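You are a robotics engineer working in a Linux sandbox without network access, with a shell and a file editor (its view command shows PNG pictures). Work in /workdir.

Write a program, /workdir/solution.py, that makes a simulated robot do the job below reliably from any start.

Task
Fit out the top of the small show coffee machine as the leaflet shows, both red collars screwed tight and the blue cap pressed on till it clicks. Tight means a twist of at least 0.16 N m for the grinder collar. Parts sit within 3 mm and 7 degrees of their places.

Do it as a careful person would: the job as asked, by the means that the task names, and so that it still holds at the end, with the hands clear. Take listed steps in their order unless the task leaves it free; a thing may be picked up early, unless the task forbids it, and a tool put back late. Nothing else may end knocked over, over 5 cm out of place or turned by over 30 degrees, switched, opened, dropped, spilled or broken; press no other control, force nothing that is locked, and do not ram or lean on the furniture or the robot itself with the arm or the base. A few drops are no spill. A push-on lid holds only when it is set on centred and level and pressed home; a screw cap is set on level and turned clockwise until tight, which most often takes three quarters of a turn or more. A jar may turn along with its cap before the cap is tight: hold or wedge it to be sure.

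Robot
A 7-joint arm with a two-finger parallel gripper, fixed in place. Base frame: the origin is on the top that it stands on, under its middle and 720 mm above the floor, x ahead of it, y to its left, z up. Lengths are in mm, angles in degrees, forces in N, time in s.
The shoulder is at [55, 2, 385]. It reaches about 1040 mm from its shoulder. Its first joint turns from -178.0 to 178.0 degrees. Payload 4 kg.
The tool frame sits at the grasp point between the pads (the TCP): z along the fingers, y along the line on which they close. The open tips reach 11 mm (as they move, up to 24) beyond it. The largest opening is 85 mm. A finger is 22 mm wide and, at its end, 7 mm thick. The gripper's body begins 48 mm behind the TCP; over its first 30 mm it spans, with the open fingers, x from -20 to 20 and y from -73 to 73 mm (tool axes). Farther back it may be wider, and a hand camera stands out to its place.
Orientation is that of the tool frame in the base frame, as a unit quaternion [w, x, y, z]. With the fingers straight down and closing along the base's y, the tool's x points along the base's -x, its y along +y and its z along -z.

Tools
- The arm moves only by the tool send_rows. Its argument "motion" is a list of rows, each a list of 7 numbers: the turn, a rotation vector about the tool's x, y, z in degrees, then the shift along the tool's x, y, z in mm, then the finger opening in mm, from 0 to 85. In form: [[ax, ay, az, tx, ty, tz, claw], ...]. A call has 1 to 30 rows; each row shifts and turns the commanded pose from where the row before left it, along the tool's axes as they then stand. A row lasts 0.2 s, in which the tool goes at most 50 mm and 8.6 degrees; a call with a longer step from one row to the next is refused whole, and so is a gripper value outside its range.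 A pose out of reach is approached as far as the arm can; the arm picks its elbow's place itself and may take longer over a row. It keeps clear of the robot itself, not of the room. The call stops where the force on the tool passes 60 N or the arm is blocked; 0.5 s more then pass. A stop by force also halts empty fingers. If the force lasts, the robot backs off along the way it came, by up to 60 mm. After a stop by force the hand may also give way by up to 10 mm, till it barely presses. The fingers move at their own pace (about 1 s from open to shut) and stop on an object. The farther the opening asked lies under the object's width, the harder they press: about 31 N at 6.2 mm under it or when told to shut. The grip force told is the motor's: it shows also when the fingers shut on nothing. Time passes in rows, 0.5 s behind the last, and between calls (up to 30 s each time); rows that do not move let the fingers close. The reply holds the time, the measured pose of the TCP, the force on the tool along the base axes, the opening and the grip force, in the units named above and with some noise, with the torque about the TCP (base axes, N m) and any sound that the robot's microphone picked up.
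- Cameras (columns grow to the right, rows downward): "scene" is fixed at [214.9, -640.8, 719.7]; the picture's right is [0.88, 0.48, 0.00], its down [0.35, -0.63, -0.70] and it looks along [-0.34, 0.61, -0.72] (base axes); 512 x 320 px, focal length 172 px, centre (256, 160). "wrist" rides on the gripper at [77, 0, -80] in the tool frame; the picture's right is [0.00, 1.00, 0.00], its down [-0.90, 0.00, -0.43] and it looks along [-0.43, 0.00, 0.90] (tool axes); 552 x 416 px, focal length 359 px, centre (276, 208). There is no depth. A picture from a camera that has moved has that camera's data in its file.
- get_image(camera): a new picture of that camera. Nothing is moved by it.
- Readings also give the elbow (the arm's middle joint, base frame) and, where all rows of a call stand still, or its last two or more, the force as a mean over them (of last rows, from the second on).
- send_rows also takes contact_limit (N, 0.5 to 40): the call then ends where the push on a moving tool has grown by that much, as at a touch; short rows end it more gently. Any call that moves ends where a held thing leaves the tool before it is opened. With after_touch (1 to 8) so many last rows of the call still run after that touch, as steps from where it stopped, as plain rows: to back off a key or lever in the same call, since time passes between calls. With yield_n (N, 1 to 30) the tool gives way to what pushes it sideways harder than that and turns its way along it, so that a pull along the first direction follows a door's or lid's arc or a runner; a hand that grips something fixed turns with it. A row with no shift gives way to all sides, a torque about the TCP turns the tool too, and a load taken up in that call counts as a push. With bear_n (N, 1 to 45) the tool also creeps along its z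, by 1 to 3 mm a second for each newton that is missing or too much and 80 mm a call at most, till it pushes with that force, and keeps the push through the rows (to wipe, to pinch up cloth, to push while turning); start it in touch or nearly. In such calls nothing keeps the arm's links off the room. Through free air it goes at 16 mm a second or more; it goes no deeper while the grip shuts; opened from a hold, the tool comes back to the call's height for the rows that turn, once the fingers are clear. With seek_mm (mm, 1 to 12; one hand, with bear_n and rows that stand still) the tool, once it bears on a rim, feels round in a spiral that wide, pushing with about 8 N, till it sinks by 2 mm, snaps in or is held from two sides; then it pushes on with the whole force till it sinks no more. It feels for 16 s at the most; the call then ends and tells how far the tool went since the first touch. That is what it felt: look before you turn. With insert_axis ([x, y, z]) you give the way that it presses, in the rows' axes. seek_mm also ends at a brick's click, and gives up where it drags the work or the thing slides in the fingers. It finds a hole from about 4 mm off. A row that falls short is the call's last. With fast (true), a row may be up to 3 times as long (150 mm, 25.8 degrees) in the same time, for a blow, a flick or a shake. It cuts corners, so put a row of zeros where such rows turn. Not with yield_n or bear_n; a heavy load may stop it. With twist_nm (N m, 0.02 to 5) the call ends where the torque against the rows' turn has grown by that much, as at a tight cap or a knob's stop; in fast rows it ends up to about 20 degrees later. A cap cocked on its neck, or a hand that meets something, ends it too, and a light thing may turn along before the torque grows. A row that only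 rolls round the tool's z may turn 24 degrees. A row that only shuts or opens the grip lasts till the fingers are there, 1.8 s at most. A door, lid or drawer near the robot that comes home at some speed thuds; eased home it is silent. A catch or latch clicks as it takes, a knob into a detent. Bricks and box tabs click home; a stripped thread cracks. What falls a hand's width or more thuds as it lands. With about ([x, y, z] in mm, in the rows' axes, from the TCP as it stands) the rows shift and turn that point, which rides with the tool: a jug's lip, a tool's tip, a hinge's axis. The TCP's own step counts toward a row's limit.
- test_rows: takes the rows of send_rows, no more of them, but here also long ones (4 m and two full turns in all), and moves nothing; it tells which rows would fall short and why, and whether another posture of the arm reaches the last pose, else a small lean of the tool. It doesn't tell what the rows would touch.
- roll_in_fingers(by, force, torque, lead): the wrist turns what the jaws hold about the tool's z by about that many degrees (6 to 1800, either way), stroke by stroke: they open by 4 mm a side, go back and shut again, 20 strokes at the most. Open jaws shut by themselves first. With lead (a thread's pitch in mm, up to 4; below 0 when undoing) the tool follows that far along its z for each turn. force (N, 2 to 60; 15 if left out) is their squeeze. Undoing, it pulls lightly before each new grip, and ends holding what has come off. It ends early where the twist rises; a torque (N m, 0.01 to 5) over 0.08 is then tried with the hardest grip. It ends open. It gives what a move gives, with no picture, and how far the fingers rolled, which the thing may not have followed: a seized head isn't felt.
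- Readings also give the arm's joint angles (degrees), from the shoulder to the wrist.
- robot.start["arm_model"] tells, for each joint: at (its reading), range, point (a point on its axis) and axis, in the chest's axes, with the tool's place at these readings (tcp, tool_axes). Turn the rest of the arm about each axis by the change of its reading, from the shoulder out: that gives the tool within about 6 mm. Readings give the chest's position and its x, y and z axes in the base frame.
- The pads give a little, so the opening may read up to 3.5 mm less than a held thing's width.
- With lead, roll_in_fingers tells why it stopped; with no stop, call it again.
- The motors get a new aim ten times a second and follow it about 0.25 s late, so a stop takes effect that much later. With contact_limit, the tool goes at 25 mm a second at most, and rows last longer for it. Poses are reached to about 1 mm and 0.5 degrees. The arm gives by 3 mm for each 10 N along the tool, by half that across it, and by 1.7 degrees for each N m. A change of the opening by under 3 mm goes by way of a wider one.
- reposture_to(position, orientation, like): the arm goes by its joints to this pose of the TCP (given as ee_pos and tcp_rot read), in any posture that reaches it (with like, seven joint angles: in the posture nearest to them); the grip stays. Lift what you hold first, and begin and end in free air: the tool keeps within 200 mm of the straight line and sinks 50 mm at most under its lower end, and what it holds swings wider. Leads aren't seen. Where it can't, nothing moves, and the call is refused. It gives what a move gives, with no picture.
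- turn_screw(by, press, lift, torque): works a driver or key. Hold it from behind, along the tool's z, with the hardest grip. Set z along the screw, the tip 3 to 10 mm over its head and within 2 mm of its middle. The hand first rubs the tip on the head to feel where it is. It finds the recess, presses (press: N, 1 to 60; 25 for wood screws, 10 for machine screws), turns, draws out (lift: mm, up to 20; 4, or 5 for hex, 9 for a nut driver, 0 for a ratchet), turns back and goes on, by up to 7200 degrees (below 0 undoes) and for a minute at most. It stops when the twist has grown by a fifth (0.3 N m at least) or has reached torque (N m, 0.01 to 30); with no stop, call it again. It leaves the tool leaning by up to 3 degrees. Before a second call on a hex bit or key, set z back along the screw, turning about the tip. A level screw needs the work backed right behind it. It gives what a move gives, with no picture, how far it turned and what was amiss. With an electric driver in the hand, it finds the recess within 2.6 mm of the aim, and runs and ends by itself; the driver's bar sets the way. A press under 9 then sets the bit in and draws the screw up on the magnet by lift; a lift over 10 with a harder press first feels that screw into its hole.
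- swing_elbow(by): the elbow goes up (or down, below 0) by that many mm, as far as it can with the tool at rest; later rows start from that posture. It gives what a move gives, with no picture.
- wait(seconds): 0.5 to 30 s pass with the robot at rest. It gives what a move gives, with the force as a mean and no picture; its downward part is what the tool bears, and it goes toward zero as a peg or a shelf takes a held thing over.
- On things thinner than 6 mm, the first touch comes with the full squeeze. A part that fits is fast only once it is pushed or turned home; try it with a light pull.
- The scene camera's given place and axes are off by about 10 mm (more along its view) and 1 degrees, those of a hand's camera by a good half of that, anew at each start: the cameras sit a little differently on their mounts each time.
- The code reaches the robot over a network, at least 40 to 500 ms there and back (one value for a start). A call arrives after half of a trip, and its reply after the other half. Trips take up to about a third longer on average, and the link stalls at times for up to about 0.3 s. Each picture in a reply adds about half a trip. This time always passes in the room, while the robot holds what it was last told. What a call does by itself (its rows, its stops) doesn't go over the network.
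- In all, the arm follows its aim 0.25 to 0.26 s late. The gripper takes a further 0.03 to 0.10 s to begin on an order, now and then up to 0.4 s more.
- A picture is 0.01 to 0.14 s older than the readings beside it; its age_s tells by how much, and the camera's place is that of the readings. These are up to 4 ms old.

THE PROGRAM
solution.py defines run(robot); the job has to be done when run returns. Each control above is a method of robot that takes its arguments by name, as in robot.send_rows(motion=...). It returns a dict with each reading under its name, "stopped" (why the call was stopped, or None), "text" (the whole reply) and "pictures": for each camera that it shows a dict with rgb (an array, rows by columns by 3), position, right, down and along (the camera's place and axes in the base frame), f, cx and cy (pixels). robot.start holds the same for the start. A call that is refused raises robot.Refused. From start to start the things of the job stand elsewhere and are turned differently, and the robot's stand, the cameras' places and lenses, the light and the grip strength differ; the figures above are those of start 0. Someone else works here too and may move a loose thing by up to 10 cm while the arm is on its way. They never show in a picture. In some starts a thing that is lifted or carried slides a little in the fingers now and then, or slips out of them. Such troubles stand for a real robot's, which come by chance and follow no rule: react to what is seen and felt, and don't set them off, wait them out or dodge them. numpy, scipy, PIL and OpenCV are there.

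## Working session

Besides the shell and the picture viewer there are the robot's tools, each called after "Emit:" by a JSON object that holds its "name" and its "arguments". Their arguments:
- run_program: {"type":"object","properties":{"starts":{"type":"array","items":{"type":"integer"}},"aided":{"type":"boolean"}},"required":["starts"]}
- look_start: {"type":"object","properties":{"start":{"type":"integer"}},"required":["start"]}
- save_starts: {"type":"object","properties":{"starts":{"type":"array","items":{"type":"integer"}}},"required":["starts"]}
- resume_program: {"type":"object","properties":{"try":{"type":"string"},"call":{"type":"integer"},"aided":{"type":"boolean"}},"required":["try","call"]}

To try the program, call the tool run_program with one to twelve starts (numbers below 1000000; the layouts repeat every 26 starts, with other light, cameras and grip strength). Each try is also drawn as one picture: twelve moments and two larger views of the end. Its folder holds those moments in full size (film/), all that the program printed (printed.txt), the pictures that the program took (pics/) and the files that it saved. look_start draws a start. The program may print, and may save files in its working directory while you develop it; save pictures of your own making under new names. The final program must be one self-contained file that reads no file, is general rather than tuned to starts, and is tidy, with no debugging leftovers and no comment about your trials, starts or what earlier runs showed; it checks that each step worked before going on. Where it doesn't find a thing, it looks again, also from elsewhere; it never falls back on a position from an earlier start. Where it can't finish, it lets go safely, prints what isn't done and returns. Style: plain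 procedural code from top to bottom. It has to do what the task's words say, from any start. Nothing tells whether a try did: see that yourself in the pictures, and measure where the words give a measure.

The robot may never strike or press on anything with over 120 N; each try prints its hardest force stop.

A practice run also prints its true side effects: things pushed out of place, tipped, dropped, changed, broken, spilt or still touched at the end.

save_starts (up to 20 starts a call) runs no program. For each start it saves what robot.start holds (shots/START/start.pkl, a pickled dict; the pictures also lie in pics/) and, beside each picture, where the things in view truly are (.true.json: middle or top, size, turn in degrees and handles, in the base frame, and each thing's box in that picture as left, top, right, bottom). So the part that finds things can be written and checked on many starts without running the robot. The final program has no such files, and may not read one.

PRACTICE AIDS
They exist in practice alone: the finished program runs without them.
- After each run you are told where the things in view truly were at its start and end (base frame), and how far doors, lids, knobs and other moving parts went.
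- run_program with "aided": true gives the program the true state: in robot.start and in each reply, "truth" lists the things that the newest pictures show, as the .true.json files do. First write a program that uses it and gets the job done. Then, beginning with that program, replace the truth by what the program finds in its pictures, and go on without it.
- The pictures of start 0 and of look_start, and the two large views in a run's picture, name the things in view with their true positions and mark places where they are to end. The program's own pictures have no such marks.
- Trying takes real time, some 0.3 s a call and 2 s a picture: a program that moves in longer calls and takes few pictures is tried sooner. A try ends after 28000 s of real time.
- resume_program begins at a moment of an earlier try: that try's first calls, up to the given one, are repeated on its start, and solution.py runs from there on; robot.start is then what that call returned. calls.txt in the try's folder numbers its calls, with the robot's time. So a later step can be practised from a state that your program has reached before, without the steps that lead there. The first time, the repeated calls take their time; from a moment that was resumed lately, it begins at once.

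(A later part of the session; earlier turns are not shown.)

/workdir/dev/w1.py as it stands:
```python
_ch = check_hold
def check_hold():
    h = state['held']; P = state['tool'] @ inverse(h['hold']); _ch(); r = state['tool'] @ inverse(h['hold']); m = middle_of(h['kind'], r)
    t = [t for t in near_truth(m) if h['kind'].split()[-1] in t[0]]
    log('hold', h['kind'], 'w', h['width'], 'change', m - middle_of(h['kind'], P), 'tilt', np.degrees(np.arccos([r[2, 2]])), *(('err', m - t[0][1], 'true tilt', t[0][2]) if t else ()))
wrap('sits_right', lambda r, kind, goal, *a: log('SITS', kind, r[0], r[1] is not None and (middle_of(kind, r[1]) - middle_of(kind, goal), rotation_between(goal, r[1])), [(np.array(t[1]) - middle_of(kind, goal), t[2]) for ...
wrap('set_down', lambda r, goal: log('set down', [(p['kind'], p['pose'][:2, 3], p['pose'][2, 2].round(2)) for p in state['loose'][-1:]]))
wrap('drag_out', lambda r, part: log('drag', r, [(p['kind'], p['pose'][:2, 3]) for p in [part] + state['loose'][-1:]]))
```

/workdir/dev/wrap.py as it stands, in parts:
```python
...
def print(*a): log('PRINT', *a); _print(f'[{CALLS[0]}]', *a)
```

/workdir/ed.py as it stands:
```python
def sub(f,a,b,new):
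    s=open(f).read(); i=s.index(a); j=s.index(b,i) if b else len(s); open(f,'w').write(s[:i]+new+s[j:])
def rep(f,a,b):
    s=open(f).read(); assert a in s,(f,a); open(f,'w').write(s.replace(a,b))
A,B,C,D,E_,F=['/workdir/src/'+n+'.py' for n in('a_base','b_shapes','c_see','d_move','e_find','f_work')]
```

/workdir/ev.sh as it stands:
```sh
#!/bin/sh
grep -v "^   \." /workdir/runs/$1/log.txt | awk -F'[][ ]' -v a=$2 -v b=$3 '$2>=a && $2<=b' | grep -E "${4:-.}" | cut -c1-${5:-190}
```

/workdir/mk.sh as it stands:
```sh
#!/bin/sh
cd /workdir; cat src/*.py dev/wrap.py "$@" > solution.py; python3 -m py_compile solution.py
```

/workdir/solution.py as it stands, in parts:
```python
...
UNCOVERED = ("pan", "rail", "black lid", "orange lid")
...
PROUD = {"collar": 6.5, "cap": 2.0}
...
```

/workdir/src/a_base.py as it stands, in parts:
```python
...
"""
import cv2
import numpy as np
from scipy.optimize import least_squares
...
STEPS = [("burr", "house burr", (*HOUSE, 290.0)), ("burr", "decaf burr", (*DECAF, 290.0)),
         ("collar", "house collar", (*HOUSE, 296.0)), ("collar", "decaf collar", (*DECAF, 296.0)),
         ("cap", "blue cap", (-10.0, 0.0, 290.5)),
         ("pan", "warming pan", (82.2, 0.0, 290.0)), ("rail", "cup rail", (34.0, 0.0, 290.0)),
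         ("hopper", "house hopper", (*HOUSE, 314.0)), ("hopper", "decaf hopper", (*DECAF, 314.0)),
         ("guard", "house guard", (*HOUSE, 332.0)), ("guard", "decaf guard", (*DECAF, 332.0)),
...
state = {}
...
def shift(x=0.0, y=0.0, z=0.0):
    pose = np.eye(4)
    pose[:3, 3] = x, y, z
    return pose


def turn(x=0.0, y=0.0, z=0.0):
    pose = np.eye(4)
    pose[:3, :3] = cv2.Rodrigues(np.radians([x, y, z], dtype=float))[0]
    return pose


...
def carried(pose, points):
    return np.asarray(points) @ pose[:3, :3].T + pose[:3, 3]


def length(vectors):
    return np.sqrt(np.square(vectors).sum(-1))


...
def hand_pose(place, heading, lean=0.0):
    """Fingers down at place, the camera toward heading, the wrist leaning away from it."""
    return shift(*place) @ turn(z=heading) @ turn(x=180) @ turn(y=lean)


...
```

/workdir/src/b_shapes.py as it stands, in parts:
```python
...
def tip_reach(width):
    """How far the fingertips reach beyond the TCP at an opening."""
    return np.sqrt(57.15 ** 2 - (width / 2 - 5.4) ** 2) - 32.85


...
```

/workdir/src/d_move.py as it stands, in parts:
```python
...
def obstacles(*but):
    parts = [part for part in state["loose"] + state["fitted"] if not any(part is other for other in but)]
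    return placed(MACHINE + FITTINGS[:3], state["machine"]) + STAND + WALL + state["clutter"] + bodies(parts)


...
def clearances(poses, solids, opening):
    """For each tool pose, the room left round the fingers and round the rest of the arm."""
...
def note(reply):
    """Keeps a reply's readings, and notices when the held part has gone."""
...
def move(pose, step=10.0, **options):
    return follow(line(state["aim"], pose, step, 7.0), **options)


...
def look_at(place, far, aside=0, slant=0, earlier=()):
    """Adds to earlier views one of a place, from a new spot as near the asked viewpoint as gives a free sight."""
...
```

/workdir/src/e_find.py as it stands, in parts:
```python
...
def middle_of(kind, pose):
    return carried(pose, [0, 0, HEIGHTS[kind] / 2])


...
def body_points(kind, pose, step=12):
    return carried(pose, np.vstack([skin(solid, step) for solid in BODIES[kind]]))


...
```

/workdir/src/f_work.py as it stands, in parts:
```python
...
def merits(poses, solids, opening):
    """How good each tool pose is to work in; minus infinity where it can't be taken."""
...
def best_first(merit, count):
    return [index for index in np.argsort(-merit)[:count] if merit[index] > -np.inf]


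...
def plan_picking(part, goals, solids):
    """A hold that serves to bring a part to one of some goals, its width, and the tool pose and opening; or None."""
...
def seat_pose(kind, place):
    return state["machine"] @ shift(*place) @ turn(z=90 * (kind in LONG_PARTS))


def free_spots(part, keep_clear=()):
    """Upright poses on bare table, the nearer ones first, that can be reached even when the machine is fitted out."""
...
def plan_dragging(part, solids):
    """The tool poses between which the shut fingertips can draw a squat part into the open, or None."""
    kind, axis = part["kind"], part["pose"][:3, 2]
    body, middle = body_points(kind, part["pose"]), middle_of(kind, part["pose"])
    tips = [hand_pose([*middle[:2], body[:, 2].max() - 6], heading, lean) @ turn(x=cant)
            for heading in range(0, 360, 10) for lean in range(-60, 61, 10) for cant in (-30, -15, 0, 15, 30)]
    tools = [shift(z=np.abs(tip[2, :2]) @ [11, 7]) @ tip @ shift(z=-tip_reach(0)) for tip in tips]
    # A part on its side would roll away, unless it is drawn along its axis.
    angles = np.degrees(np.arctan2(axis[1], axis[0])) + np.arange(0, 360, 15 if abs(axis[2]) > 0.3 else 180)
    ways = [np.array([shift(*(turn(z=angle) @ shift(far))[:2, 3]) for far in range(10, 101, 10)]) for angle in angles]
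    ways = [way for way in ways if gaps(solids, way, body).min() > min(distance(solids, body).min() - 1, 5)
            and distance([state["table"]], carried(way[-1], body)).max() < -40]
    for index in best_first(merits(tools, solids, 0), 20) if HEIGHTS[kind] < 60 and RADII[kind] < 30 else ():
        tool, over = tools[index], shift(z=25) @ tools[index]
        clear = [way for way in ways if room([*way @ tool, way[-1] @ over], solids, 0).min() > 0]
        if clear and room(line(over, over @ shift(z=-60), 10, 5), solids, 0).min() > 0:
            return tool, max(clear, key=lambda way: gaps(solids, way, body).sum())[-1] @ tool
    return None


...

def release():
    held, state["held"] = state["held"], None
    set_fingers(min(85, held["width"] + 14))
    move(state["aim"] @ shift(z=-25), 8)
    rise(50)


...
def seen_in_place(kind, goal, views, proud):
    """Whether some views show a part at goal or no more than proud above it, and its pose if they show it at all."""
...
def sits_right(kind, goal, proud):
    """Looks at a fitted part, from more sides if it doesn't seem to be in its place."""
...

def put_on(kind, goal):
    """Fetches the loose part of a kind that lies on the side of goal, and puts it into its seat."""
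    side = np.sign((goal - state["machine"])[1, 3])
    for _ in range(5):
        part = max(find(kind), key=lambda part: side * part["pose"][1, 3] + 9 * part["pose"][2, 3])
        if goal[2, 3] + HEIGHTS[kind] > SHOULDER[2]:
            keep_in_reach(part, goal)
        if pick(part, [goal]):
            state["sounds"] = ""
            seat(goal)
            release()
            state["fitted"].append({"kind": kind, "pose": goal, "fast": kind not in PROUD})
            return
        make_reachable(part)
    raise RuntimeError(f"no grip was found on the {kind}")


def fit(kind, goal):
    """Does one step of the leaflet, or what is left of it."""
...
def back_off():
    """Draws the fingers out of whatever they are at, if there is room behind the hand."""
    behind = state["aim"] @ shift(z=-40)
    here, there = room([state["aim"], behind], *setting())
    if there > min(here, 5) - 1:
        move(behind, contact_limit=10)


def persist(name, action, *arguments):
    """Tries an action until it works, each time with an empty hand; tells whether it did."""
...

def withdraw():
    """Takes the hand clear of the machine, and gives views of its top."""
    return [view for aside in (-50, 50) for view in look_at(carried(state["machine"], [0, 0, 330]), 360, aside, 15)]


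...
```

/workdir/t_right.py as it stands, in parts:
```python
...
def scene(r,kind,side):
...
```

```bash
cd /workdir; export OMP_NUM_THREADS=1 OPENBLAS_NUM_THREADS=1; cat > t_l3.py <<'E'
from t_right import *
for r in ('021_start3','023_start3','023_start55'):
    part=scene(r,'burr',-1); state['loose'].append(part); kind='burr'
    print(r,[(c['frame'][:3,3].round().tolist(),int(c['outer']),c['high']) for c in state['clutter'] if c['frame'][1,3]<0])
    for nm,sol in (('all',obstacles(part)),('fixed',obstacles(*state['loose']))):
        t0=time.time(); p=plan_dragging(part,sol)
        print(nm,p and (p[0][:3,2],p[1][:3,3]-p[0][:3,3],np.ravel(clearances([p[0],p[1]],sol,0))),round(time.time()-t0,1), plan_picking(part,free_spots(part),sol) is not None)
        body, middle = body_points(kind, part["pose"]), middle_of(kind, part["pose"])
        ch=[(h,l,c) for h in range(0, 360, 10) for l in range(-60, 61, 10) for c in (-30, -15, 0, 15, 30)]
        tips = [hand_pose([*middle[:2], body[:, 2].max() - 6], h, l) @ turn(x=c) for h,l,c in ch]
        tools = [shift(z=np.abs(tip[2, :2]) @ [11, 7]) @ tip @ shift(z=-tip_reach(0)) for tip in tips]
        f,rest=clearances(tools,sol,0); m=np.minimum(f,rest)
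        print('   ',(m>0).sum(),[(ch[i],int(m[i])) for i in np.argsort(-m)[:8]])
E
python3 t_l3.py
```

```text
021_start3 [([-17.0, -730.0, -79.0], 162, np.int64(330)), ([-35.0, -730.0, -77.0], 158, np.int64(330)), ([-54.0, -730.0, -76.0], 155, np.int64(330)), ([-80.0, -730.0, -74.0], 152, np.int64(330)), ([3.0, -708.0, -71.0], 145, np.int64(330)), ([14.0, -688.0, -66.0], 136, np.int64(330)), ([25.0, -670.0, -63.0], 129, np.int64(330)), ([48.0, -636.0, -60.0], 123, np.int64(330)), ([36.0, -652.0, -60.0], 123, np.int64(330)), ([60.0, -620.0, -60.0], 123, np.int64(330)), ([61.0, -598.0, -56.0], 116, np.int64(330)), ([60.0, -578.0, -54.0], 111, np.int64(330)), ([30.0, -378.0, -51.0], 106, np.int64(330)), ([65.0, -554.0, -48.0], 100, np.int64(330)), ([39.0, -398.0, -48.0], 99, np.int64(330)), ([35.0, -356.0, -47.0], 98, np.int64(330)), ([62.0, -534.0, -46.0], 95, np.int64(330)), ([46.0, -416.0, -45.0], 94, np.int64(330)), ([62.0, -516.0, -44.0], 92, np.int64(330)), ([51.0, -434.0, -43.0], 89, np.int64(330)), ([61.0, -498.0, -43.0], 89, np.int64(330)), ([55.0, -450.0, -43.0], 89, np.int64(330)), ([59.0, -474.0, -42.0], 88, np.int64(330)), ([-14.0, -382.0, -39.0], 81, np.int64(330)), ([44.0, -326.0, -38.0], 80, np.int64(330)), ([-41.0, -386.0, -33.0], 69, np.int64(330)), ([-62.0, -388.0, -30.0], 63, np.int64(330)), ([-92.0, -390.0, -29.0], 61, np.int64(330))]
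all None 2.3 False
    16 [((120, 50, -30), 6), ((50, 50, 30), 5), ((250, -50, -15), 5), ((40, 50, 30), 4), ((230, -40, -30), 4), ((280, -50, 15), 3), ((60, 50, 30), 3), ((50, 60, 30), 1)]
fixed (array([ 0.  ,  0.77, -0.64]), array([  -0., -100.,    0.]), array([ 8.7 , 40.  ,  0.66,  2.95])) 0.6 False
    18 [((120, 50, -30), 6), ((50, 50, 30), 5), ((250, -50, -15), 5), ((60, 60, 30), 4), ((40, 50, 30), 4), ((230, -40, -30), 4), ((280, -50, 15), 3), ((60, 50, 30), 3)]
023_start3 [([-8.0, -730.0, -82.0], 167, np.int64(330)), ([-27.0, -730.0, -80.0], 164, np.int64(330)), ([-45.0, -730.0, -78.0], 160, np.int64(330)), ([-63.0, -730.0, -77.0], 157, np.int64(330)), ([-80.0, -730.0, -76.0], 156, np.int64(330)), ([10.0, -706.0, -73.0], 150, np.int64(330)), ([21.0, -688.0, -70.0], 143, np.int64(330)), ([32.0, -668.0, -65.0], 134, np.int64(330)), ([41.0, -652.0, -63.0], 130, np.int64(330)), ([55.0, -634.0, -63.0], 129, np.int64(330)), ([60.0, -612.0, -59.0], 122, np.int64(330)), ([61.0, -590.0, -56.0], 115, np.int64(330)), ([30.0, -380.0, -51.0], 105, np.int64(330)), ([62.0, -566.0, -51.0], 105, np.int64(330)), ([39.0, -398.0, -48.0], 99, np.int64(330)), ([65.0, -546.0, -48.0], 99, np.int64(330)), ([34.0, -356.0, -46.0], 95, np.int64(330)), ([64.0, -528.0, -46.0], 95, np.int64(330)), ([46.0, -416.0, -46.0], 95, np.int64(330)), ([64.0, -510.0, -44.0], 91, np.int64(330)), ([102.0, -632.0, -44.0], 91, np.int64(330)), ([62.0, -480.0, -43.0], 90, np.int64(330)), ([55.0, -452.0, -43.0], 89, np.int64(330)), ([51.0, -436.0, -43.0], 89, np.int64(330)), ([41.0, -332.0, -40.0], 84, np.int64(330)), ([-14.0, -386.0, -38.0], 79, np.int64(330)), ([-44.0, -390.0, -31.0], 66, np.int64(330)), ([-64.0, -390.0, -29.0], 61, np.int64(330)), ([-92.0, -392.0, -28.0], 60, np.int64(330))]
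all None 2.5 False
    18 [((120, 50, -30), 6), ((50, 50, 30), 6), ((250, -50, -15), 5), ((40, 50, 30), 4), ((230, -40, -30), 4), ((280, -50, 15), 3), ((60, 50, 30), 3), ((50, 60, 30), 2)]
fixed (array([ 0.  ,  0.77, -0.64]), array([  -0., -100.,    0.]), array([ 8.88, 40.  ,  0.61,  4.  ])) 0.6 False
    20 [((120, 50, -30), 6), ((50, 50, 30), 6), ((250, -50, -15), 5), ((60, 60, 30), 5), ((40, 50, 30), 4), ((230, -40, -30), 4), ((280, -50, 15), 3), ((60, 50, 30), 3)]
023_start55 [([-64.0, -618.0, -133.0], 269, np.int64(330)), ([-65.0, -636.0, -131.0], 266, np.int64(330)), ([-65.0, -654.0, -129.0], 262, np.int64(330)), ([-66.0, -672.0, -128.0], 259, np.int64(330)), ([-66.0, -690.0, -126.0], 255, np.int64(330)), ([-67.0, -708.0, -124.0], 251, np.int64(330)), ([-67.0, -726.0, -122.0], 248, np.int64(330)), ([-38.0, -572.0, -112.0], 228, np.int64(330)), ([-14.0, -524.0, -91.0], 186, np.int64(330)), ([6.0, -482.0, -74.0], 151, np.int64(330)), ([15.0, -452.0, -65.0], 133, np.int64(330)), ([23.0, -424.0, -57.0], 118, np.int64(330)), ([30.0, -400.0, -52.0], 108, np.int64(330)), ([95.0, -638.0, -48.0], 100, np.int64(330)), ([33.0, -376.0, -47.0], 98, np.int64(330)), ([34.0, -356.0, -45.0], 93, np.int64(330)), ([45.0, -324.0, -34.0], 72, np.int64(330)), ([-1.0, -314.0, -26.0], 56, np.int64(330))]
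all (array([-0.1 ,  0.82, -0.56]), array([-25.88, -96.59,   0.  ]), array([ 3.47, 39.2 ,  3.14,  0.54])) 2.1 False
    18 [((40, 50, 30), 6), ((50, 50, 30), 5), ((50, 60, 30), 5), ((120, 50, -30), 5), ((250, -50, -15), 4), ((230, -40, -30), 4), ((280, -50, 15), 3), ((60, 50, 30), 3)]
fixed (array([ 0.04,  0.83, -0.56]), array([  -0., -100.,    0.]), array([ 5.93, 40.  ,  8.34,  7.82])) 1.1 False
    19 [((40, 50, 30), 6), ((50, 50, 30), 5), ((50, 60, 30), 5), ((120, 50, -30), 5), ((60, 60, 30), 5), ((250, -50, -15), 4), ((230, -40, -30), 4), ((60, 50, 30), 3)]
```

Emit:
{"name": "look_start", "arguments": {"start": 3}}

```text
time_s: 0.0
ee_pos: [332.3, -176.3, 534.9]
tcp_rot: [0.0, 0.0, 1.0, 0.0]
ft_force: [-0.2, -0.3, -0.1]
wrist_torque: [0.0, 0.02, -0.02]
width: 85.1
grip_force: 0.1
joint angles: [-24.0, 1.5, 9.6, 81.4, -0.2, 97.1, -146.5]
elbow: [66.1, -9.7, 808.8]
chest position: [0.1, 0.1, 384.7]
chest axes: [[1.0, 0.0, 0.0], [0.0, 1.0, 0.0], [0.0, 0.0, 1.0]]
pictures: runs/024_start3/pics/000_scene.png, runs/024_start3/pics/000_wrist.png
```

View /workdir/runs/024_start3/pics/000_scene.png

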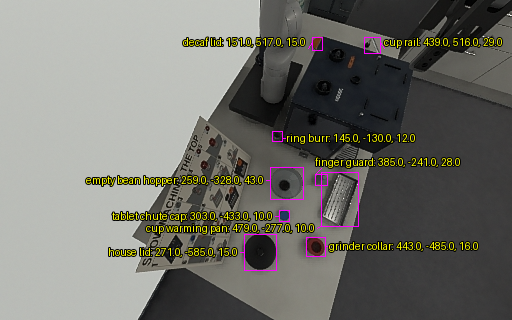

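```bash
cd /workdir; export OMP_NUM_THREADS=1 OPENBLAS_NUM_THREADS=1; python3 - <<'E'
from ed import *
rep(F,'''for heading in range(0, 360, 10) for lean in range(-60, 61, 10) for cant in (-30, -15, 0, 15, 30)]''','''for heading in range(0, 360, 8) for lean in range(-56, 57, 7) for cant in range(-36, 37, 12)]''')
rep(F,'best_first(merits(tools, solids, 0), 20) if','best_first(merits(tools, solids, 0), 40) if')
rep(F,'''            release()
            state["fitted"].append({"kind": kind, "pose": goal, "fast": kind not in PROUD})
            return
''','''            release()
            return
''')
rep(F,'''        put_on(kind, goal)
    part = next(''','''        lost_there = length((state.get("lost_at", np.inf) - goal[:3, 3])[:2]) < 80
        if not (lost_there and sits_right(kind, goal, PROUD.get(kind, 0))[0]):
            put_on(kind, goal)
        state.pop("lost_at", None)
        state["fitted"].append({"kind": kind, "pose": goal, "fast": kind not in PROUD})
    part = next(''')
sub(F,'def withdraw():',None,'''def let_go():
    """Lowers whatever is still held until it rests on something, and opens the fingers."""
    if state["held"]:
        move(shift(z=10 - state["aim"][2, 3]) @ state["aim"], contact_limit=4)
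        release()


def check_all(steps):
    """Takes the hand clear of the machine, and looks whether the uncovered parts have stayed in their places."""
    views = [view for aside in (-50, 50) for view in look_at(carried(state["machine"], [0, 0, 330]), 360, aside, 15)]
    for name, kind, goal in steps:
        if kind in UNCOVERED and not (views and seen_in_place(kind, goal, views, 1)[0]):
            fit(kind, goal)


def run(robot):
    state.clear()
    state.update(robot=robot, claw=85, sounds="", mount_error=np.eye(4), held=None, loose=[], fitted=[], clutter=[])
    note(robot.start)
    if not (persist("finding the machine", find_machine) and persist("finding the parts", survey)):
        print("Nothing is done.")
        return
    steps = [(name, kind, seat_pose(kind, place)) for kind, name, place in STEPS]
    for index, (name, kind, goal) in enumerate(steps):
        if not persist(name, fit, kind, goal):
            with suppress(RuntimeError, robot.Refused):
                let_go()
                back_off()
            print("Not done:", ", ".join(step[0] for step in steps[index:]))
            return
    print("All parts are fitted." if persist("last look", check_all, steps) else "Not done: a part has left its place.")
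''')
rep(A,'import cv2\n','from contextlib import suppress\n\nimport cv2\n')
E
sed -i 's/^    print(r,\[(c\[.*$/    print(r)/' t_l3.py; python3 t_l3.py | grep -v "^    "; ./mk.sh dev/w1.py
```

```text
021_start3
all (array([ 0.  ,  0.59, -0.81]), array([-25.88, -96.59,   0.  ]), array([10.69, 37.35,  0.69,  0.4 ])) 2.3 False
fixed (array([ 0.  ,  0.59, -0.81]), array([-25.88, -96.59,   0.  ]), array([10.69, 37.35,  0.69,  0.4 ])) 1.8 False
023_start3
all (array([ 0.  ,  0.59, -0.81]), array([-25.88, -96.59,   0.  ]), array([10.87, 40.  ,  0.87,  1.39])) 2.3 False
fixed (array([ 0.  ,  0.59, -0.81]), array([-25.88, -96.59,   0.  ]), array([10.87, 40.  ,  0.87,  1.71])) 1.7 False
023_start55
all (array([ 0.  ,  0.59, -0.81]), array([-25.88, -96.59,   0.  ]), array([10.77, 40.  ,  0.77,  1.39])) 2.0 False
fixed (array([ 0.09,  0.84, -0.53]), array([  -0., -100.,    0.]), array([ 6.15, 40.  , 12.53,  1.01])) 1.4 False
```

Emit:
{"name": "run_program", "arguments": {"starts": [107,117,124,127,128,109,108,112,123,126,129,37], "aided": true}}

```text
start 107: the program ran to its end; ended at 1143 s after 538 calls; force stops 0; side effects: none; picture: runs/025_start107/film.png
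truly, at the start (base frame, mm): cup warming pan middle [479.0, -277.0, 10.0], turned 87.0 degrees; cup rail middle [438.0, 517.0, 29.0], turned 119.0 degrees; ring burr middle [145.0, -130.0, 12.0], turned 175.0 degrees; empty bean hopper middle [259.0, -328.0, 43.0], turned -3.0 degrees; finger guard middle [385.0, -240.0, 28.0], turned -18.0 degrees; house lid middle [271.0, -585.0, 15.0], turned -101.0 degrees; ring burr middle [385.0, 267.0, 12.0], turned -8.0 degrees; empty bean hopper middle [198.0, 223.0, 43.0], turned -142.0 degrees; finger guard middle [488.0, 198.0, 28.0], turned 148.0 degrees; decaf lid middle [150.0, 518.0, 15.0], turned -95.0 degrees; tablet chute cap middle [303.0, -433.0, 10.0], turned -128.0 degrees; grinder collar middle [443.0, -485.0, 16.0], turned -16.0 degrees; grinder collar middle [298.0, 377.0, 16.0], turned 79.0 degrees
truly, at the end (base frame, mm): cup warming pan middle [411.0, 1.0, 300.0], turned -90.0 degrees; cup rail middle [361.0, 0.0, 319.0], turned 90.0 degrees; empty bean hopper middle [237.0, -72.0, 357.0], turned 50.0 degrees; finger guard middle [238.0, -72.0, 360.0], turned -17.0 degrees; house lid middle [237.0, -73.0, 408.0], turned -53.0 degrees; empty bean hopper middle [237.0, 72.0, 357.0], turned -153.0 degrees; finger guard middle [237.0, 72.0, 360.0], turned 124.0 degrees; decaf lid middle [237.0, 72.0, 408.0], turned -144.0 degrees; tablet chute cap middle [317.0, 0.0, 300.0], turned -57.0 degrees; grinder collar middle [237.0, -72.0, 312.0], turned 25.0 degrees; grinder collar middle [237.0, 72.0, 312.0], turned 40.0 degrees
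[182] decaf collar: the collar is no longer where it was
[538] All parts are fitted.

start 117: the program ran to its end; ended at 1470 s after 557 calls; force stops 0; side effects: none; picture: runs/025_start117/film.png
truly, at the start (base frame, mm): cup rail middle [476.0, 340.0, 29.0], turned 73.0 degrees; ring burr middle [413.0, 536.0, 12.0], turned -47.0 degrees; empty bean hopper middle [39.0, 295.0, 38.0], turned 18.0 degrees; finger guard middle [296.0, 240.0, 28.0], turned 17.0 degrees; decaf lid middle [219.0, 422.0, 15.0], turned 168.0 degrees; grinder collar middle [485.0, -510.0, 16.0], turned -137.0 degrees; grinder collar middle [378.0, 354.0, 16.0], turned -7.0 degrees
truly, at the end (base frame, mm): cup warming pan middle [411.0, 50.0, 300.0], turned -90.0 degrees; cup rail middle [361.0, 50.0, 319.0], turned 90.0 degrees; empty bean hopper middle [238.0, -22.0, 357.0], turned -54.0 degrees; ring burr middle [237.0, 122.0, 302.0], turned -66.0 degrees; empty bean hopper middle [80.0, 450.0, 39.0], turned -88.0 degrees; finger guard middle [296.0, 240.0, 28.0], turned 17.0 degrees; decaf lid middle [219.0, 422.0, 15.0], turned 168.0 degrees; tablet chute cap middle [317.0, 50.0, 300.0], turned 39.0 degrees; grinder collar middle [237.0, -22.0, 312.0], turned -87.0 degrees; grinder collar middle [237.0, 122.0, 312.0], turned -17.0 degrees; coffee bag middle [-68.0, 450.0, 108.0], turned 82.0 degrees; coffee bag middle [-38.0, 609.0, 108.0], turned 73.0 degrees
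[378] decaf hopper: the arm was stopped on its way (stopped in row 2: the arm was blocked (arm near the robot's body); the commanded pose is now the measured one)
[498] !! ['the forearm leant on something, up to 28 N']
[538] decaf hopper: there is no room to grip the hopper
[543] decaf hopper: there is no room to grip the hopper
[548] decaf hopper: there is no room to grip the hopper
[553] decaf hopper: there is no room to grip the hopper
[554] Not done: decaf hopper, house guard, decaf guard, house lid, decaf lid

start 124: the program ran to its end; ended at 1091 s after 465 calls; force stops 0; side effects: none; picture: runs/025_start124/film.png
truly, at the start (base frame, mm): cup warming pan middle [499.0, -296.0, 10.0], turned 91.0 degrees; ring burr middle [262.0, -181.0, 12.0], turned 125.0 degrees; empty bean hopper middle [251.0, -308.0, 43.0], turned -89.0 degrees; finger guard middle [353.0, -187.0, 28.0], turned 160.0 degrees; house lid middle [291.0, -509.0, 15.0], turned 146.0 degrees; decaf lid middle [140.0, 556.0, 15.0], turned 39.0 degrees; tablet chute cap middle [432.0, -492.0, 10.0], turned 51.0 degrees; grinder collar middle [458.0, -132.0, 16.0], turned 80.0 degrees
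truly, at the end (base frame, mm): cup warming pan middle [411.0, 50.0, 300.0], turned -90.0 degrees; cup rail middle [361.0, 50.0, 319.0], turned -90.0 degrees; empty bean hopper middle [237.0, -22.0, 357.0], turned -47.0 degrees; finger guard middle [238.0, -22.0, 360.0], turned -60.0 degrees; house lid middle [237.0, -24.0, 408.0], turned -154.0 degrees; empty bean hopper middle [237.0, 122.0, 357.0], turned -88.0 degrees; finger guard middle [237.0, 122.0, 360.0], turned -112.0 degrees; decaf lid middle [237.0, 121.0, 408.0], turned 0.0 degrees; tablet chute cap middle [317.0, 50.0, 300.0], turned 121.0 degrees; grinder collar middle [237.0, -22.0, 312.0], turned 162.0 degrees; grinder collar middle [237.0, 122.0, 312.0], turned 83.0 degrees
[140] decaf collar: the collar is no longer where it was
[464] All parts are fitted.

start 127: the program ran to its end; ended at 1026 s after 490 calls; force stops 0; side effects: none; picture: runs/025_start127/film.png
truly, at the start (base frame, mm): cup warming pan middle [492.0, -257.0, 10.0], turned -105.0 degrees; cup rail middle [350.0, 230.0, 29.0], turned 6.0 degrees; ring burr middle [487.0, -489.0, 12.0], turned -58.0 degrees; empty bean hopper middle [270.0, -261.0, 43.0], turned 87.0 degrees; finger guard middle [360.0, -394.0, 28.0], turned 54.0 degrees; house lid middle [249.0, -419.0, 15.0], turned 93.0 degrees; ring burr middle [337.0, 585.0, 12.0], turned 139.0 degrees; empty bean hopper middle [144.0, 362.0, 43.0], turned -82.0 degrees; finger guard middle [388.0, 408.0, 28.0], turned 98.0 degrees; decaf lid middle [116.0, 536.0, 15.0], turned -153.0 degrees; tablet chute cap middle [280.0, -535.0, 10.0], turned -108.0 degrees; grinder collar middle [375.0, -228.0, 16.0], turned 87.0 degrees; grinder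 collar middle [458.0, 502.0, 16.0], turned 174.0 degrees
truly, at the end (base frame, mm): cup warming pan middle [411.0, 50.0, 300.0], turned 90.0 degrees; cup rail middle [361.0, 50.0, 319.0], turned -90.0 degrees; empty bean hopper middle [237.0, -21.0, 357.0], turned 148.0 degrees; finger guard middle [236.0, -22.0, 360.0], turned -156.0 degrees; house lid middle [238.0, -21.0, 408.0], turned 153.0 degrees; empty bean hopper middle [237.0, 123.0, 357.0], turned -123.0 degrees; finger guard middle [237.0, 123.0, 360.0], turned 87.0 degrees; decaf lid middle [237.0, 122.0, 408.0], turned 157.0 degrees; tablet chute cap middle [317.0, 50.0, 300.0], turned -18.0 degrees; grinder collar middle [237.0, -22.0, 312.0], turned 146.0 degrees; grinder collar middle [237.0, 122.0, 312.0], turned 165.0 degrees
[107] house collar: the collar is no longer where it was
[490] All parts are fitted.

start 128: the program ran to its end; ended at 3326 s after 1277 calls; force stops 0; side effects: none; picture: runs/025_start128/film.png
truly, at the start (base frame, mm): cup warming pan middle [472.0, -109.0, 10.0], turned 84.0 degrees; cup rail middle [461.0, 407.0, 29.0], turned -127.0 degrees; ring burr middle [449.0, -285.0, 12.0], turned 14.0 degrees; empty bean hopper middle [296.0, -136.0, 43.0], turned 88.0 degrees; finger guard middle [347.0, -25.0, 28.0], turned -28.0 degrees; house lid middle [252.0, -437.0, 15.0], turned 65.0 degrees; ring burr middle [334.0, 465.0, 12.0], turned 178.0 degrees; empty bean hopper middle [86.0, 290.0, 43.0], turned -46.0 degrees; finger guard middle [208.0, 390.0, 28.0], turned -94.0 degrees; decaf lid middle [178.0, 525.0, 15.0], turned -160.0 degrees; tablet chute cap middle [373.0, -278.0, 10.0], turned -91.0 degrees; grinder collar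 middle [250.0, -305.0, 16.0], turned 59.0 degrees; grinder collar middle [370.0, 592.0, 16.0], turned -175.0 degrees
truly, at the end (base frame, mm): cup warming pan middle [411.0, 150.0, 300.0], turned -90.0 degrees; cup rail middle [361.0, 150.0, 319.0], turned -90.0 degrees; ring burr middle [236.0, 78.0, 302.0], turned 77.0 degrees; empty bean hopper middle [236.0, 78.0, 357.0], turned 138.0 degrees; finger guard middle [347.0, -25.0, 28.0], turned -28.0 degrees; house lid middle [252.0, -437.0, 15.0], turned 65.0 degrees; tablet chute cap middle [317.0, 150.0, 300.0], turned -14.0 degrees; grinder collar middle [237.0, 78.0, 312.0], turned 138.0 degrees; grinder collar middle [237.0, 222.0, 312.0], turned -175.0 degrees
[807] decaf hopper: no loose hopper was found
[965] decaf hopper: no loose hopper was found
[1123] decaf hopper: no loose hopper was found
[1276] decaf hopper: no loose hopper was found
[1277] Not done: decaf hopper, house guard, decaf guard, house lid, decaf lid

start 109: the program ran to its end; ended at 1079 s after 481 calls; force stops 0; side effects: none; picture: runs/025_start109/film.png
truly, at the start (base frame, mm): cup warming pan middle [475.0, -391.0, 10.0], turned 90.0 degrees; cup rail middle [475.0, 300.0, 29.0], turned 90.0 degrees; ring burr middle [381.0, -223.0, 12.0], turned -13.0 degrees; empty bean hopper middle [257.0, -271.0, 43.0], turned 39.0 degrees; finger guard middle [416.0, -531.0, 28.0], turned -3.0 degrees; house lid middle [281.0, -519.0, 15.0], turned 95.0 degrees; ring burr middle [372.0, 172.0, 12.0], turned 90.0 degrees; empty bean hopper middle [222.0, 252.0, 43.0], turned -25.0 degrees; finger guard middle [529.0, 80.0, 28.0], turned -10.0 degrees; decaf lid middle [317.0, 501.0, 15.0], turned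 -110.0 degrees; tablet chute cap middle [378.0, -287.0, 10.0], turned 78.0 degrees; grinder collar middle [377.0, -401.0, 16.0], turned 82.0 degrees; grinder collar middle [377.0, 339.0, 16.0], turned -61.0 degrees
truly, at the end (base frame, mm): cup warming pan middle [410.0, -50.0, 300.0], turned 90.0 degrees; cup rail middle [361.0, -51.0, 319.0], turned -90.0 degrees; empty bean hopper middle [237.0, -122.0, 357.0], turned 71.0 degrees; finger guard middle [238.0, -122.0, 360.0], turned -33.0 degrees; house lid middle [238.0, -122.0, 408.0], turned 84.0 degrees; empty bean hopper middle [238.0, 22.0, 357.0], turned -75.0 degrees; finger guard middle [238.0, 23.0, 360.0], turned 1.0 degrees; decaf lid middle [237.0, 22.0, 408.0], turned -170.0 degrees; tablet chute cap middle [317.0, -50.0, 300.0], turned 107.0 degrees; grinder collar middle [237.0, -122.0, 312.0], turned 102.0 degrees; grinder collar middle [237.0, 22.0, 312.0], turned -89.0 degrees
[87] decaf burr: the burr is no longer where it was
[481] All parts are fitted.

start 108: the program ran to its end; ended at 1157 s after 445 calls; force stops 0; side effects: none; picture: runs/025_start108/film.png
truly, at the start (base frame, mm): cup warming pan middle [492.0, -200.0, 10.0], turned 92.0 degrees; cup rail middle [485.0, 391.0, 29.0], turned 103.0 degrees; house lid middle [318.0, -428.0, 15.0], turned 89.0 degrees; ring burr middle [341.0, 312.0, 12.0], turned 151.0 degrees; empty bean hopper middle [180.0, 320.0, 43.0], turned 0.0 degrees; finger guard middle [417.0, 634.0, 28.0], turned 155.0 degrees; decaf lid middle [191.0, 453.0, 15.0], turned 91.0 degrees; tablet chute cap middle [455.0, -428.0, 10.0], turned -31.0 degrees; grinder collar middle [324.0, 520.0, 16.0], turned 82.0 degrees
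truly, at the end (base frame, mm): cup warming pan middle [409.0, 99.0, 300.0], turned -90.0 degrees; cup rail middle [360.0, 100.0, 319.0], turned 90.0 degrees; empty bean hopper middle [238.0, 28.0, 357.0], turned 108.0 degrees; finger guard middle [238.0, 28.0, 360.0], turned -92.0 degrees; house lid middle [237.0, 28.0, 408.0], turned 169.0 degrees; empty bean hopper middle [238.0, 172.0, 357.0], turned -18.0 degrees; decaf lid middle [237.0, 173.0, 408.0], turned 60.0 degrees; tablet chute cap middle [317.0, 100.0, 300.0], turned 31.0 degrees; grinder collar middle [237.0, 28.0, 312.0], turned -111.0 degrees; grinder collar middle [237.0, 172.0, 312.0], turned 62.0 degrees
[108] house collar: the collar slipped out of the fingers
[445] All parts are fitted.

start 112: the program ran to its end; ended at 982 s after 458 calls; force stops 0; side effects: none; picture: runs/025_start112/film.png
truly, at the start (base frame, mm): cup warming pan middle [487.0, -252.0, 10.0], turned 95.0 degrees; cup rail middle [513.0, 370.0, 29.0], turned 86.0 degrees; ring burr middle [362.0, -140.0, 12.0], turned -103.0 degrees; finger guard middle [385.0, -219.0, 28.0], turned 169.0 degrees; house lid middle [305.0, -546.0, 15.0], turned 149.0 degrees; ring burr middle [391.0, 262.0, 12.0], turned -17.0 degrees; empty bean hopper middle [187.0, 296.0, 43.0], turned 94.0 degrees; finger guard middle [450.0, 562.0, 28.0], turned 45.0 degrees; decaf lid middle [235.0, 533.0, 15.0], turned 25.0 degrees; tablet chute cap middle [503.0, -409.0, 10.0], turned 4.0 degrees; grinder collar middle [338.0, 340.0, 16.0], turned -73.0 degrees
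truly, at the end (base frame, mm): cup warming pan middle [409.0, 49.0, 300.0], turned -90.0 degrees; cup rail middle [361.0, 50.0, 319.0], turned 90.0 degrees; empty bean hopper middle [237.0, -22.0, 357.0], turned 149.0 degrees; house lid middle [237.0, -22.0, 408.0], turned -151.0 degrees; empty bean hopper middle [238.0, 123.0, 357.0], turned 73.0 degrees; finger guard middle [238.0, 123.0, 360.0], turned 84.0 degrees; decaf lid middle [238.0, 122.0, 408.0], turned -5.0 degrees; tablet chute cap middle [317.0, 50.0, 300.0], turned 63.0 degrees; grinder collar middle [237.0, -22.0, 312.0], turned -74.0 degrees; grinder collar middle [237.0, 122.0, 312.0], turned -85.0 degrees
[104] house collar: the collar is no longer where it was
[458] All parts are fitted.

start 123: the program ran to its end; ended at 1125 s after 470 calls; force stops 0; side effects: none; picture: runs/025_start123/film.png
truly, at the start (base frame, mm): cup warming pan middle [489.0, -216.0, 10.0], turned 89.0 degrees; cup rail middle [495.0, 410.0, 29.0], turned -90.0 degrees; ring burr middle [523.0, -427.0, 12.0], turned 119.0 degrees; empty bean hopper middle [338.0, -221.0, 43.0], turned -14.0 degrees; finger guard middle [339.0, -518.0, 28.0], turned -114.0 degrees; house lid middle [255.0, -400.0, 15.0], turned 90.0 degrees; ring burr middle [418.0, 311.0, 12.0], turned 146.0 degrees; empty bean hopper middle [234.0, 333.0, 43.0], turned 176.0 degrees; finger guard middle [436.0, 585.0, 28.0], turned -22.0 degrees; decaf lid middle [147.0, 530.0, 15.0], turned -134.0 degrees; tablet chute cap middle [492.0, -507.0, 10.0], turned -173.0 degrees; grinder collar middle [431.0, -407.0, 16.0], turned 163.0 degrees; grinder collar middle [367.0, 395.0, 16.0], turned 152.0 degrees
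truly, at the end (base frame, mm): cup warming pan middle [410.0, 50.0, 300.0], turned -90.0 degrees; cup rail middle [361.0, 50.0, 319.0], turned -90.0 degrees; empty bean hopper middle [237.0, -22.0, 357.0], turned 2.0 degrees; finger guard middle [237.0, -22.0, 360.0], turned -34.0 degrees; house lid middle [237.0, -22.0, 408.0], turned 150.0 degrees; empty bean hopper middle [237.0, 122.0, 357.0], turned 145.0 degrees; finger guard middle [237.0, 121.0, 360.0], turned 18.0 degrees; decaf lid middle [237.0, 121.0, 408.0], turned -174.0 degrees; tablet chute cap middle [317.0, 50.0, 300.0], turned -104.0 degrees; grinder collar middle [237.0, -22.0, 312.0], turned -148.0 degrees; grinder collar middle [237.0, 122.0, 312.0], turned 132.0 degrees
[284] house hopper: the arm was stopped on its way (stopped in row 8: the arm was blocked (arm near the robot's body); the commanded pose is now the measured one)
[470] All parts are fitted.

start 126: the program ran to its end; ended at 956 s after 431 calls; force stops 0; side effects: none; picture: runs/025_start126/film.png
truly, at the start (base frame, mm): cup warming pan middle [485.0, -203.0, 10.0], turned 89.0 degrees; cup rail middle [524.0, 432.0, 29.0], turned 89.0 degrees; ring burr middle [459.0, -438.0, 12.0], turned -17.0 degrees; empty bean hopper middle [247.0, -273.0, 43.0], turned 68.0 degrees; finger guard middle [478.0, -361.0, 28.0], turned -137.0 degrees; house lid middle [247.0, -459.0, 15.0], turned 71.0 degrees; ring burr middle [425.0, 475.0, 12.0], turned -70.0 degrees; decaf lid middle [204.0, 427.0, 15.0], turned 93.0 degrees; tablet chute cap middle [369.0, -447.0, 10.0], turned -120.0 degrees; grinder collar middle [392.0, -241.0, 16.0], turned 89.0 degrees; grinder collar middle [398.0,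 288.0, 16.0], turned -71.0 degrees
truly, at the end (base frame, mm): cup warming pan middle [409.0, 50.0, 300.0], turned -90.0 degrees; cup rail middle [361.0, 50.0, 319.0], turned 90.0 degrees; empty bean hopper middle [237.0, -22.0, 357.0], turned 109.0 degrees; finger guard middle [237.0, -23.0, 360.0], turned 23.0 degrees; house lid middle [237.0, -22.0, 408.0], turned 141.0 degrees; empty bean hopper middle [237.0, 122.0, 357.0], turned -17.0 degrees; decaf lid middle [237.0, 123.0, 408.0], turned 63.0 degrees; tablet chute cap middle [317.0, 50.0, 300.0], turned -50.0 degrees; grinder collar middle [237.0, -22.0, 312.0], turned 120.0 degrees; grinder collar middle [237.0, 122.0, 312.0], turned -71.0 degrees
solution.py:1571: RuntimeWarning: invalid value encountered in arccos
  log('hold', h['kind'], 'w', h['width'], 'change', m - middle_of(h['kind'], P), 'tilt', np.degrees(np.arccos([r[2, 2]])), *(('err', m - t[0][1], 'true tilt', t[0][2]) if t else ()))
[431] All parts are fitted.

start 129: the program ran to its end; ended at 3186 s after 1251 calls; force stops 0; side effects: none; picture: runs/025_start129/film.png
truly, at the start (base frame, mm): cup rail middle [475.0, 400.0, 29.0], turned 90.0 degrees; house lid middle [256.0, -503.0, 15.0], turned -17.0 degrees; ring burr middle [529.0, 391.0, 12.0], turned 163.0 degrees; empty bean hopper middle [368.0, 266.0, 43.0], turned -157.0 degrees; finger guard middle [325.0, 565.0, 28.0], turned -134.0 degrees; decaf lid middle [155.0, 467.0, 15.0], turned 59.0 degrees; tablet chute cap middle [428.0, -518.0, 10.0], turned 17.0 degrees; grinder collar middle [341.0, 423.0, 16.0], turned -2.0 degrees
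truly, at the end (base frame, mm): cup warming pan middle [411.0, 50.0, 300.0], turned -90.0 degrees; cup rail middle [361.0, 50.0, 319.0], turned 90.0 degrees; ring burr middle [236.0, -22.0, 302.0], turned 26.0 degrees; empty bean hopper middle [121.0, -209.0, 43.0], turned 57.0 degrees; finger guard middle [406.0, -431.0, 28.0], turned 11.0 degrees; house lid middle [256.0, -503.0, 15.0], turned -17.0 degrees; ring burr middle [238.0, 122.0, 302.0], turned -157.0 degrees; empty bean hopper middle [237.0, -23.0, 357.0], turned 174.0 degrees; finger guard middle [325.0, 565.0, 28.0], turned -134.0 degrees; decaf lid middle [155.0, 467.0, 15.0], turned 59.0 degrees; tablet chute cap middle [317.0, 50.0, 300.0], turned 87.0 degrees; grinder collar middle [237.0, -22.0, 312.0], turned 29.0 degrees; grinder collar middle [237.0, 122.0, 312.0], turned -22.0 degrees
[288] house hopper: the hopper slipped out of the fingers
[689] decaf hopper: no loose hopper was found
[870] decaf hopper: no loose hopper was found
[1060] decaf hopper: no loose hopper was found
[1249] decaf hopper: no loose hopper was found
[1250] Not done: decaf hopper, house guard, decaf guard, house lid, decaf lid

start 37: the program ran to its end; ended at 1090 s after 503 calls; force stops 0; side effects: none; picture: runs/025_start37/film.png
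truly, at the start (base frame, mm): cup warming pan middle [477.0, -259.0, 10.0], turned 81.0 degrees; cup rail middle [487.0, 385.0, 29.0], turned 92.0 degrees; ring burr middle [512.0, 88.0, 12.0], turned -133.0 degrees; empty bean hopper middle [256.0, -303.0, 43.0], turned 176.0 degrees; finger guard middle [320.0, -170.0, 28.0], turned -74.0 degrees; house lid middle [426.0, -461.0, 15.0], turned -87.0 degrees; ring burr middle [547.0, 297.0, 12.0], turned 16.0 degrees; finger guard middle [384.0, 524.0, 28.0], turned 78.0 degrees; decaf lid middle [187.0, 533.0, 15.0], turned -169.0 degrees; tablet chute cap middle [296.0, -430.0, 10.0], turned 21.0 degrees; grinder collar middle [371.0, -324.0, 16.0], turned 91.0 degrees; grinder collar middle [266.0, 349.0, 16.0], turned -90.0 degrees
truly, at the end (base frame, mm): cup warming pan middle [409.0, 49.0, 300.0], turned -90.0 degrees; cup rail middle [361.0, 51.0, 319.0], turned 90.0 degrees; empty bean hopper middle [237.0, -22.0, 357.0], turned -144.0 degrees; finger guard middle [237.0, -22.0, 360.0], turned 55.0 degrees; house lid middle [237.0, -23.0, 408.0], turned 73.0 degrees; empty bean hopper middle [237.0, 122.0, 357.0], turned 51.0 degrees; decaf lid middle [237.0, 122.0, 408.0], turned 151.0 degrees; tablet chute cap middle [317.0, 50.0, 300.0], turned 102.0 degrees; grinder collar middle [237.0, -22.0, 312.0], turned 121.0 degrees; grinder collar middle [237.0, 122.0, 312.0], turned -120.0 degrees
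[157] decaf collar: the collar is no longer where it was
[503] All parts are fitted.
```

```bash
cd /workdir; ./ev.sh 025_start117 0 60 "survey" 600; ./ev.sh 025_start117 360 560 "." 220
```

```text
[59 137s] survey [('orange lid', 219, 423, 1.53), ('collar', 483, -510, 1.77), ('collar', 378, 354, 1.74), ('cap', 420, -400, 1.73), ('black lid', 251, -447, 1.47), ('hopper', 233, -240, 1.68), ('pan', 488, -217, 1.5), ('rail', 477, 340, 2.07), ('burr', 370, -196, 1.53), ('burr', 414, 536, 1.42), ('guard', 362, -305, 1.49), ('guard', 296, 241, 1.27), ('hopper', 66, 317, 1.25)] missing [] clutter []
[363 977s] hold hopper w 33.5 change [-0.2 -0.2 -0.5] tilt [53.1] err [-0.3 -0.4  0.7] true tilt 53
[376 1013s] EXAMINE [114.  474.5   0. ] [('hopper', array([ 78.8, 472.9,  39.1]), 53, 1.43)] [('empty bean hopper', [79.0, 472.0, 38.0], 53, -15.0)]
[376 1013s] set down [('hopper', array([113. , 476.5]), np.float64(0.6))]
[378 1027s] !! ["stopped in row 2: the arm was blocked (arm near the robot's body); the commanded pose is now the measured one"]
[378 1028s] PRINT decaf hopper: the arm was stopped on its way (stopped in row 2: the arm was blocked (arm near the robot's body); the commanded pose is now the measured one)
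[381 1033s] place True 1.47 hopper [ 79.2 472.7  39.1] [('empty bean hopper', [79.0, 472.0, 38.0], 53, -15.0)]
[381 1033s] plan hopper None
[383 1036s] place True 1.49 hopper [ 79.3 472.6  39.1] [('empty bean hopper', [79.0, 472.0, 38.0], 53, -15.0)]
[383 1036s] plan hopper ([-0.7, -0.09, -0.71], 'lean', 98, 53, array([28.6, 22.5]))
[392 1054s] place True 1.4 hopper [ 79.4 472.6  38.9] [('empty bean hopper', [79.0, 472.0, 38.0], 53, -15.0)]
[394 1058s] place True 1.37 hopper [ 79.4 472.3  39. ] [('empty bean hopper', [79.0, 472.0, 38.0], 53, -15.0)]
[397 1064s] place True 1.3 hopper [ 79.2 472.2  38.9] [('empty bean hopper', [79.0, 472.0, 38.0], 53, -15.0)]
[401 1070s] hold hopper w 33.7 change [-0.5 -1.  -0.7] tilt [52.9] err [ 0.2 -0.9  0. ] true tilt 53
[415 1109s] EXAMINE [114.  474.5   0. ] [('hopper', array([ 71.6, 455.7,  39.1]), 53, 1.39)] [('empty bean hopper', [72.0, 455.0, 39.0], 53, -41.0)]
[415 1109s] set down [('hopper', array([105.3, 462.9]), np.float64(0.6))]
[418 1127s] place True 1.42 hopper [ 71.8 455.4  39.4] [('empty bean hopper', [72.0, 455.0, 39.0], 53, -41.0)]
[418 1127s] plan hopper None
[420 1129s] place True 1.42 hopper [ 72.  455.3  39.5] [('empty bean hopper', [72.0, 455.0, 39.0], 53, -41.0)]
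[420 1129s] plan hopper ([-0.65, -0.29, -0.7], 'lean', 98, 53, array([32.2, 21.1]))
[427 1145s] place True 1.37 hopper [ 72.1 455.4  39.1] [('empty bean hopper', [72.0, 455.0, 39.0], 53, -41.0)]
[429 1149s] place True 1.35 hopper [ 72.2 455.3  39.1] [('empty bean hopper', [72.0, 455.0, 39.0], 53, -41.0)]
[432 1154s] place True 1.29 hopper [ 72.1 455.2  39. ] [('empty bean hopper', [72.0, 455.0, 39.0], 53, -41.0)]
[437 1162s] hold hopper w 34.0 change [-1.1 -0.8 -0.3] tilt [53.3] err [-0.6 -0.2  0.6] true tilt 53
[449 1196s] EXAMINE [112.7 480.4   0. ] False []
[451 1217s] REFUSED reposture_to it found no way there; nothing moved
[452 1220s] REFUSED reposture_to it found no way there; nothing moved
[454 1224s] REFUSED reposture_to it found no way there; nothing moved
[465 1249s] EXAMINE [ 60.  436.2   0. ] [('hopper', array([ 59.7, 435.9,  39.2]), 53, 1.35)] [('empty bean hopper', [60.0, 436.0, 39.0], 53, -71.0)]
[465 1249s] set down [('hopper', array([ 88.2, 455.5]), np.float64(0.6))]
[468 1265s] place True 1.44 hopper [ 59.9 436.   39.6] [('empty bean hopper', [60.0, 436.0, 39.0], 53, -71.0)]
[468 1265s] plan hopper None
[470 1268s] place True 1.45 hopper [ 59.9 435.8  39.7] [('empty bean hopper', [60.0, 436.0, 39.0], 53, -71.0)]
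[470 1268s] plan hopper ([-0.57, -0.41, -0.71], 'lean', 98, 53, array([37.4, 20.3]))
[478 1284s] place True 1.41 hopper [ 60.1 435.9  38.8] [('empty bean hopper', [60.0, 436.0, 39.0], 53, -71.0)]
[480 1288s] place True 1.34 hopper [ 60.3 436.   39.2] [('empty bean hopper', [60.0, 436.0, 39.0], 53, -71.0)]
[483 1293s] place True 1.27 hopper [ 60.1 435.8  39. ] [('empty bean hopper', [60.0, 436.0, 39.0], 53, -71.0)]
[487 1301s] hold hopper w 33.4 change [-0.3 -0.8 -0.1] tilt [53.] err [-0.2  0.   0.8] true tilt 53
[498 1332s] PRINT !! ['the forearm leant on something, up to 28 N']
[499 1335s] EXAMINE [112.8 460.3   0. ] [('hopper', array([ 76.6, 448.8,  39.2]), 53, 1.41)] [('empty bean hopper', [77.0, 449.0, 39.0], 53, -90.0)]
[499 1335s] set down [('hopper', array([109.8, 458.6]), np.float64(0.6))]
[502 1350s] place True 1.43 hopper [ 76.9 448.7  39.5] [('empty bean hopper', [77.0, 449.0, 39.0], 53, -90.0)]
[502 1350s] plan hopper None
[504 1352s] place True 1.43 hopper [ 76.7 448.9  39.7] [('empty bean hopper', [77.0, 449.0, 39.0], 53, -90.0)]
[504 1352s] plan hopper ([-0.66, -0.23, -0.71], 'lean', 98, 53, array([26.5, 22.2]))
[512 1368s] place True 1.35 hopper [ 77.  448.8  39.2] [('empty bean hopper', [77.0, 449.0, 39.0], 53, -90.0)]
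[514 1372s] place True 1.31 hopper [ 77.  448.8  39.3] [('empty bean hopper', [77.0, 449.0, 39.0], 53, -90.0)]
[517 1377s] place True 1.27 hopper [ 76.9 448.6  39.2] [('empty bean hopper', [77.0, 449.0, 39.0], 53, -90.0)]
[522 1386s] hold hopper w 33.6 change [-0.1 -0.6 -0.5] tilt [53.3] err [-0.3  0.1  0.5] true tilt 53
[534 1421s] EXAMINE [112.8 460.3   0. ] [('hopper', array([ 81.2, 449.8,  35.4]), 53, 1.3)] [('empty bean hopper', [80.0, 450.0, 39.0], 53, -88.0)]
[534 1421s] set down [('hopper', array([113.9, 460.4]), np.float64(0.6))]
[536 1437s] place True 1.49 hopper [ 81.  449.9  32.3] [('empty bean hopper', [80.0, 450.0, 39.0], 53, -88.0)]
[536 1437s] plan hopper None
[538 1439s] place True 1.43 hopper [ 80.9 449.7  32. ] [('empty bean hopper', [80.0, 450.0, 39.0], 53, -88.0)]
[538 1439s] plan hopper None
[538 1439s] drag False [('hopper', array([113.6, 460.8])), ('hopper', array([113.6, 460.8]))]
[538 1439s] plan hopper None
[538 1439s] PRINT decaf hopper: there is no room to grip the hopper
[541 1446s] place True 1.36 hopper [ 81.1 450.   32.6] [('empty bean hopper', [80.0, 450.0, 39.0], 53, -88.0)]
[541 1446s] plan hopper None
[543 1448s] place True 1.4 hopper [ 80.8 450.   32.8] [('empty bean hopper', [80.0, 450.0, 39.0], 53, -88.0)]
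[543 1448s] plan hopper None
[543 1448s] drag False [('hopper', array([113.9, 460.7])), ('hopper', array([113.9, 460.7]))]
[543 1448s] plan hopper None
[543 1448s] PRINT decaf hopper: there is no room to grip the hopper
[546 1454s] place True 1.43 hopper [ 80.8 450.1  33. ] [('empty bean hopper', [80.0, 450.0, 39.0], 53, -88.0)]
[546 1454s] plan hopper None
[548 1457s] place True 1.45 hopper [ 80.7 449.8  32.8] [('empty bean hopper', [80.0, 450.0, 39.0], 53, -88.0)]
[548 1457s] plan hopper None
[548 1457s] drag False [('hopper', array([113.8, 460.5])), ('hopper', array([113.8, 460.5]))]
[548 1457s] plan hopper None
[548 1457s] PRINT decaf hopper: there is no room to grip the hopper
[551 1463s] place True 1.44 hopper [ 80.9 450.   32.8] [('empty bean hopper', [80.0, 450.0, 39.0], 53, -88.0)]
[551 1463s] plan hopper None
[553 1465s] place True 1.43 hopper [ 80.9 450.   32.8] [('empty bean hopper', [80.0, 450.0, 39.0], 53, -88.0)]
[553 1465s] plan hopper None
[553 1465s] drag False [('hopper', array([114.1, 460.7])), ('hopper', array([114.1, 460.7]))]
[553 1465s] plan hopper None
[553 1465s] PRINT decaf hopper: there is no room to grip the hopper
[554 1470s] PRINT Not done: decaf hopper, house guard, decaf guard, house lid, decaf lid
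[554 1470s] cpu 192.975627401
```

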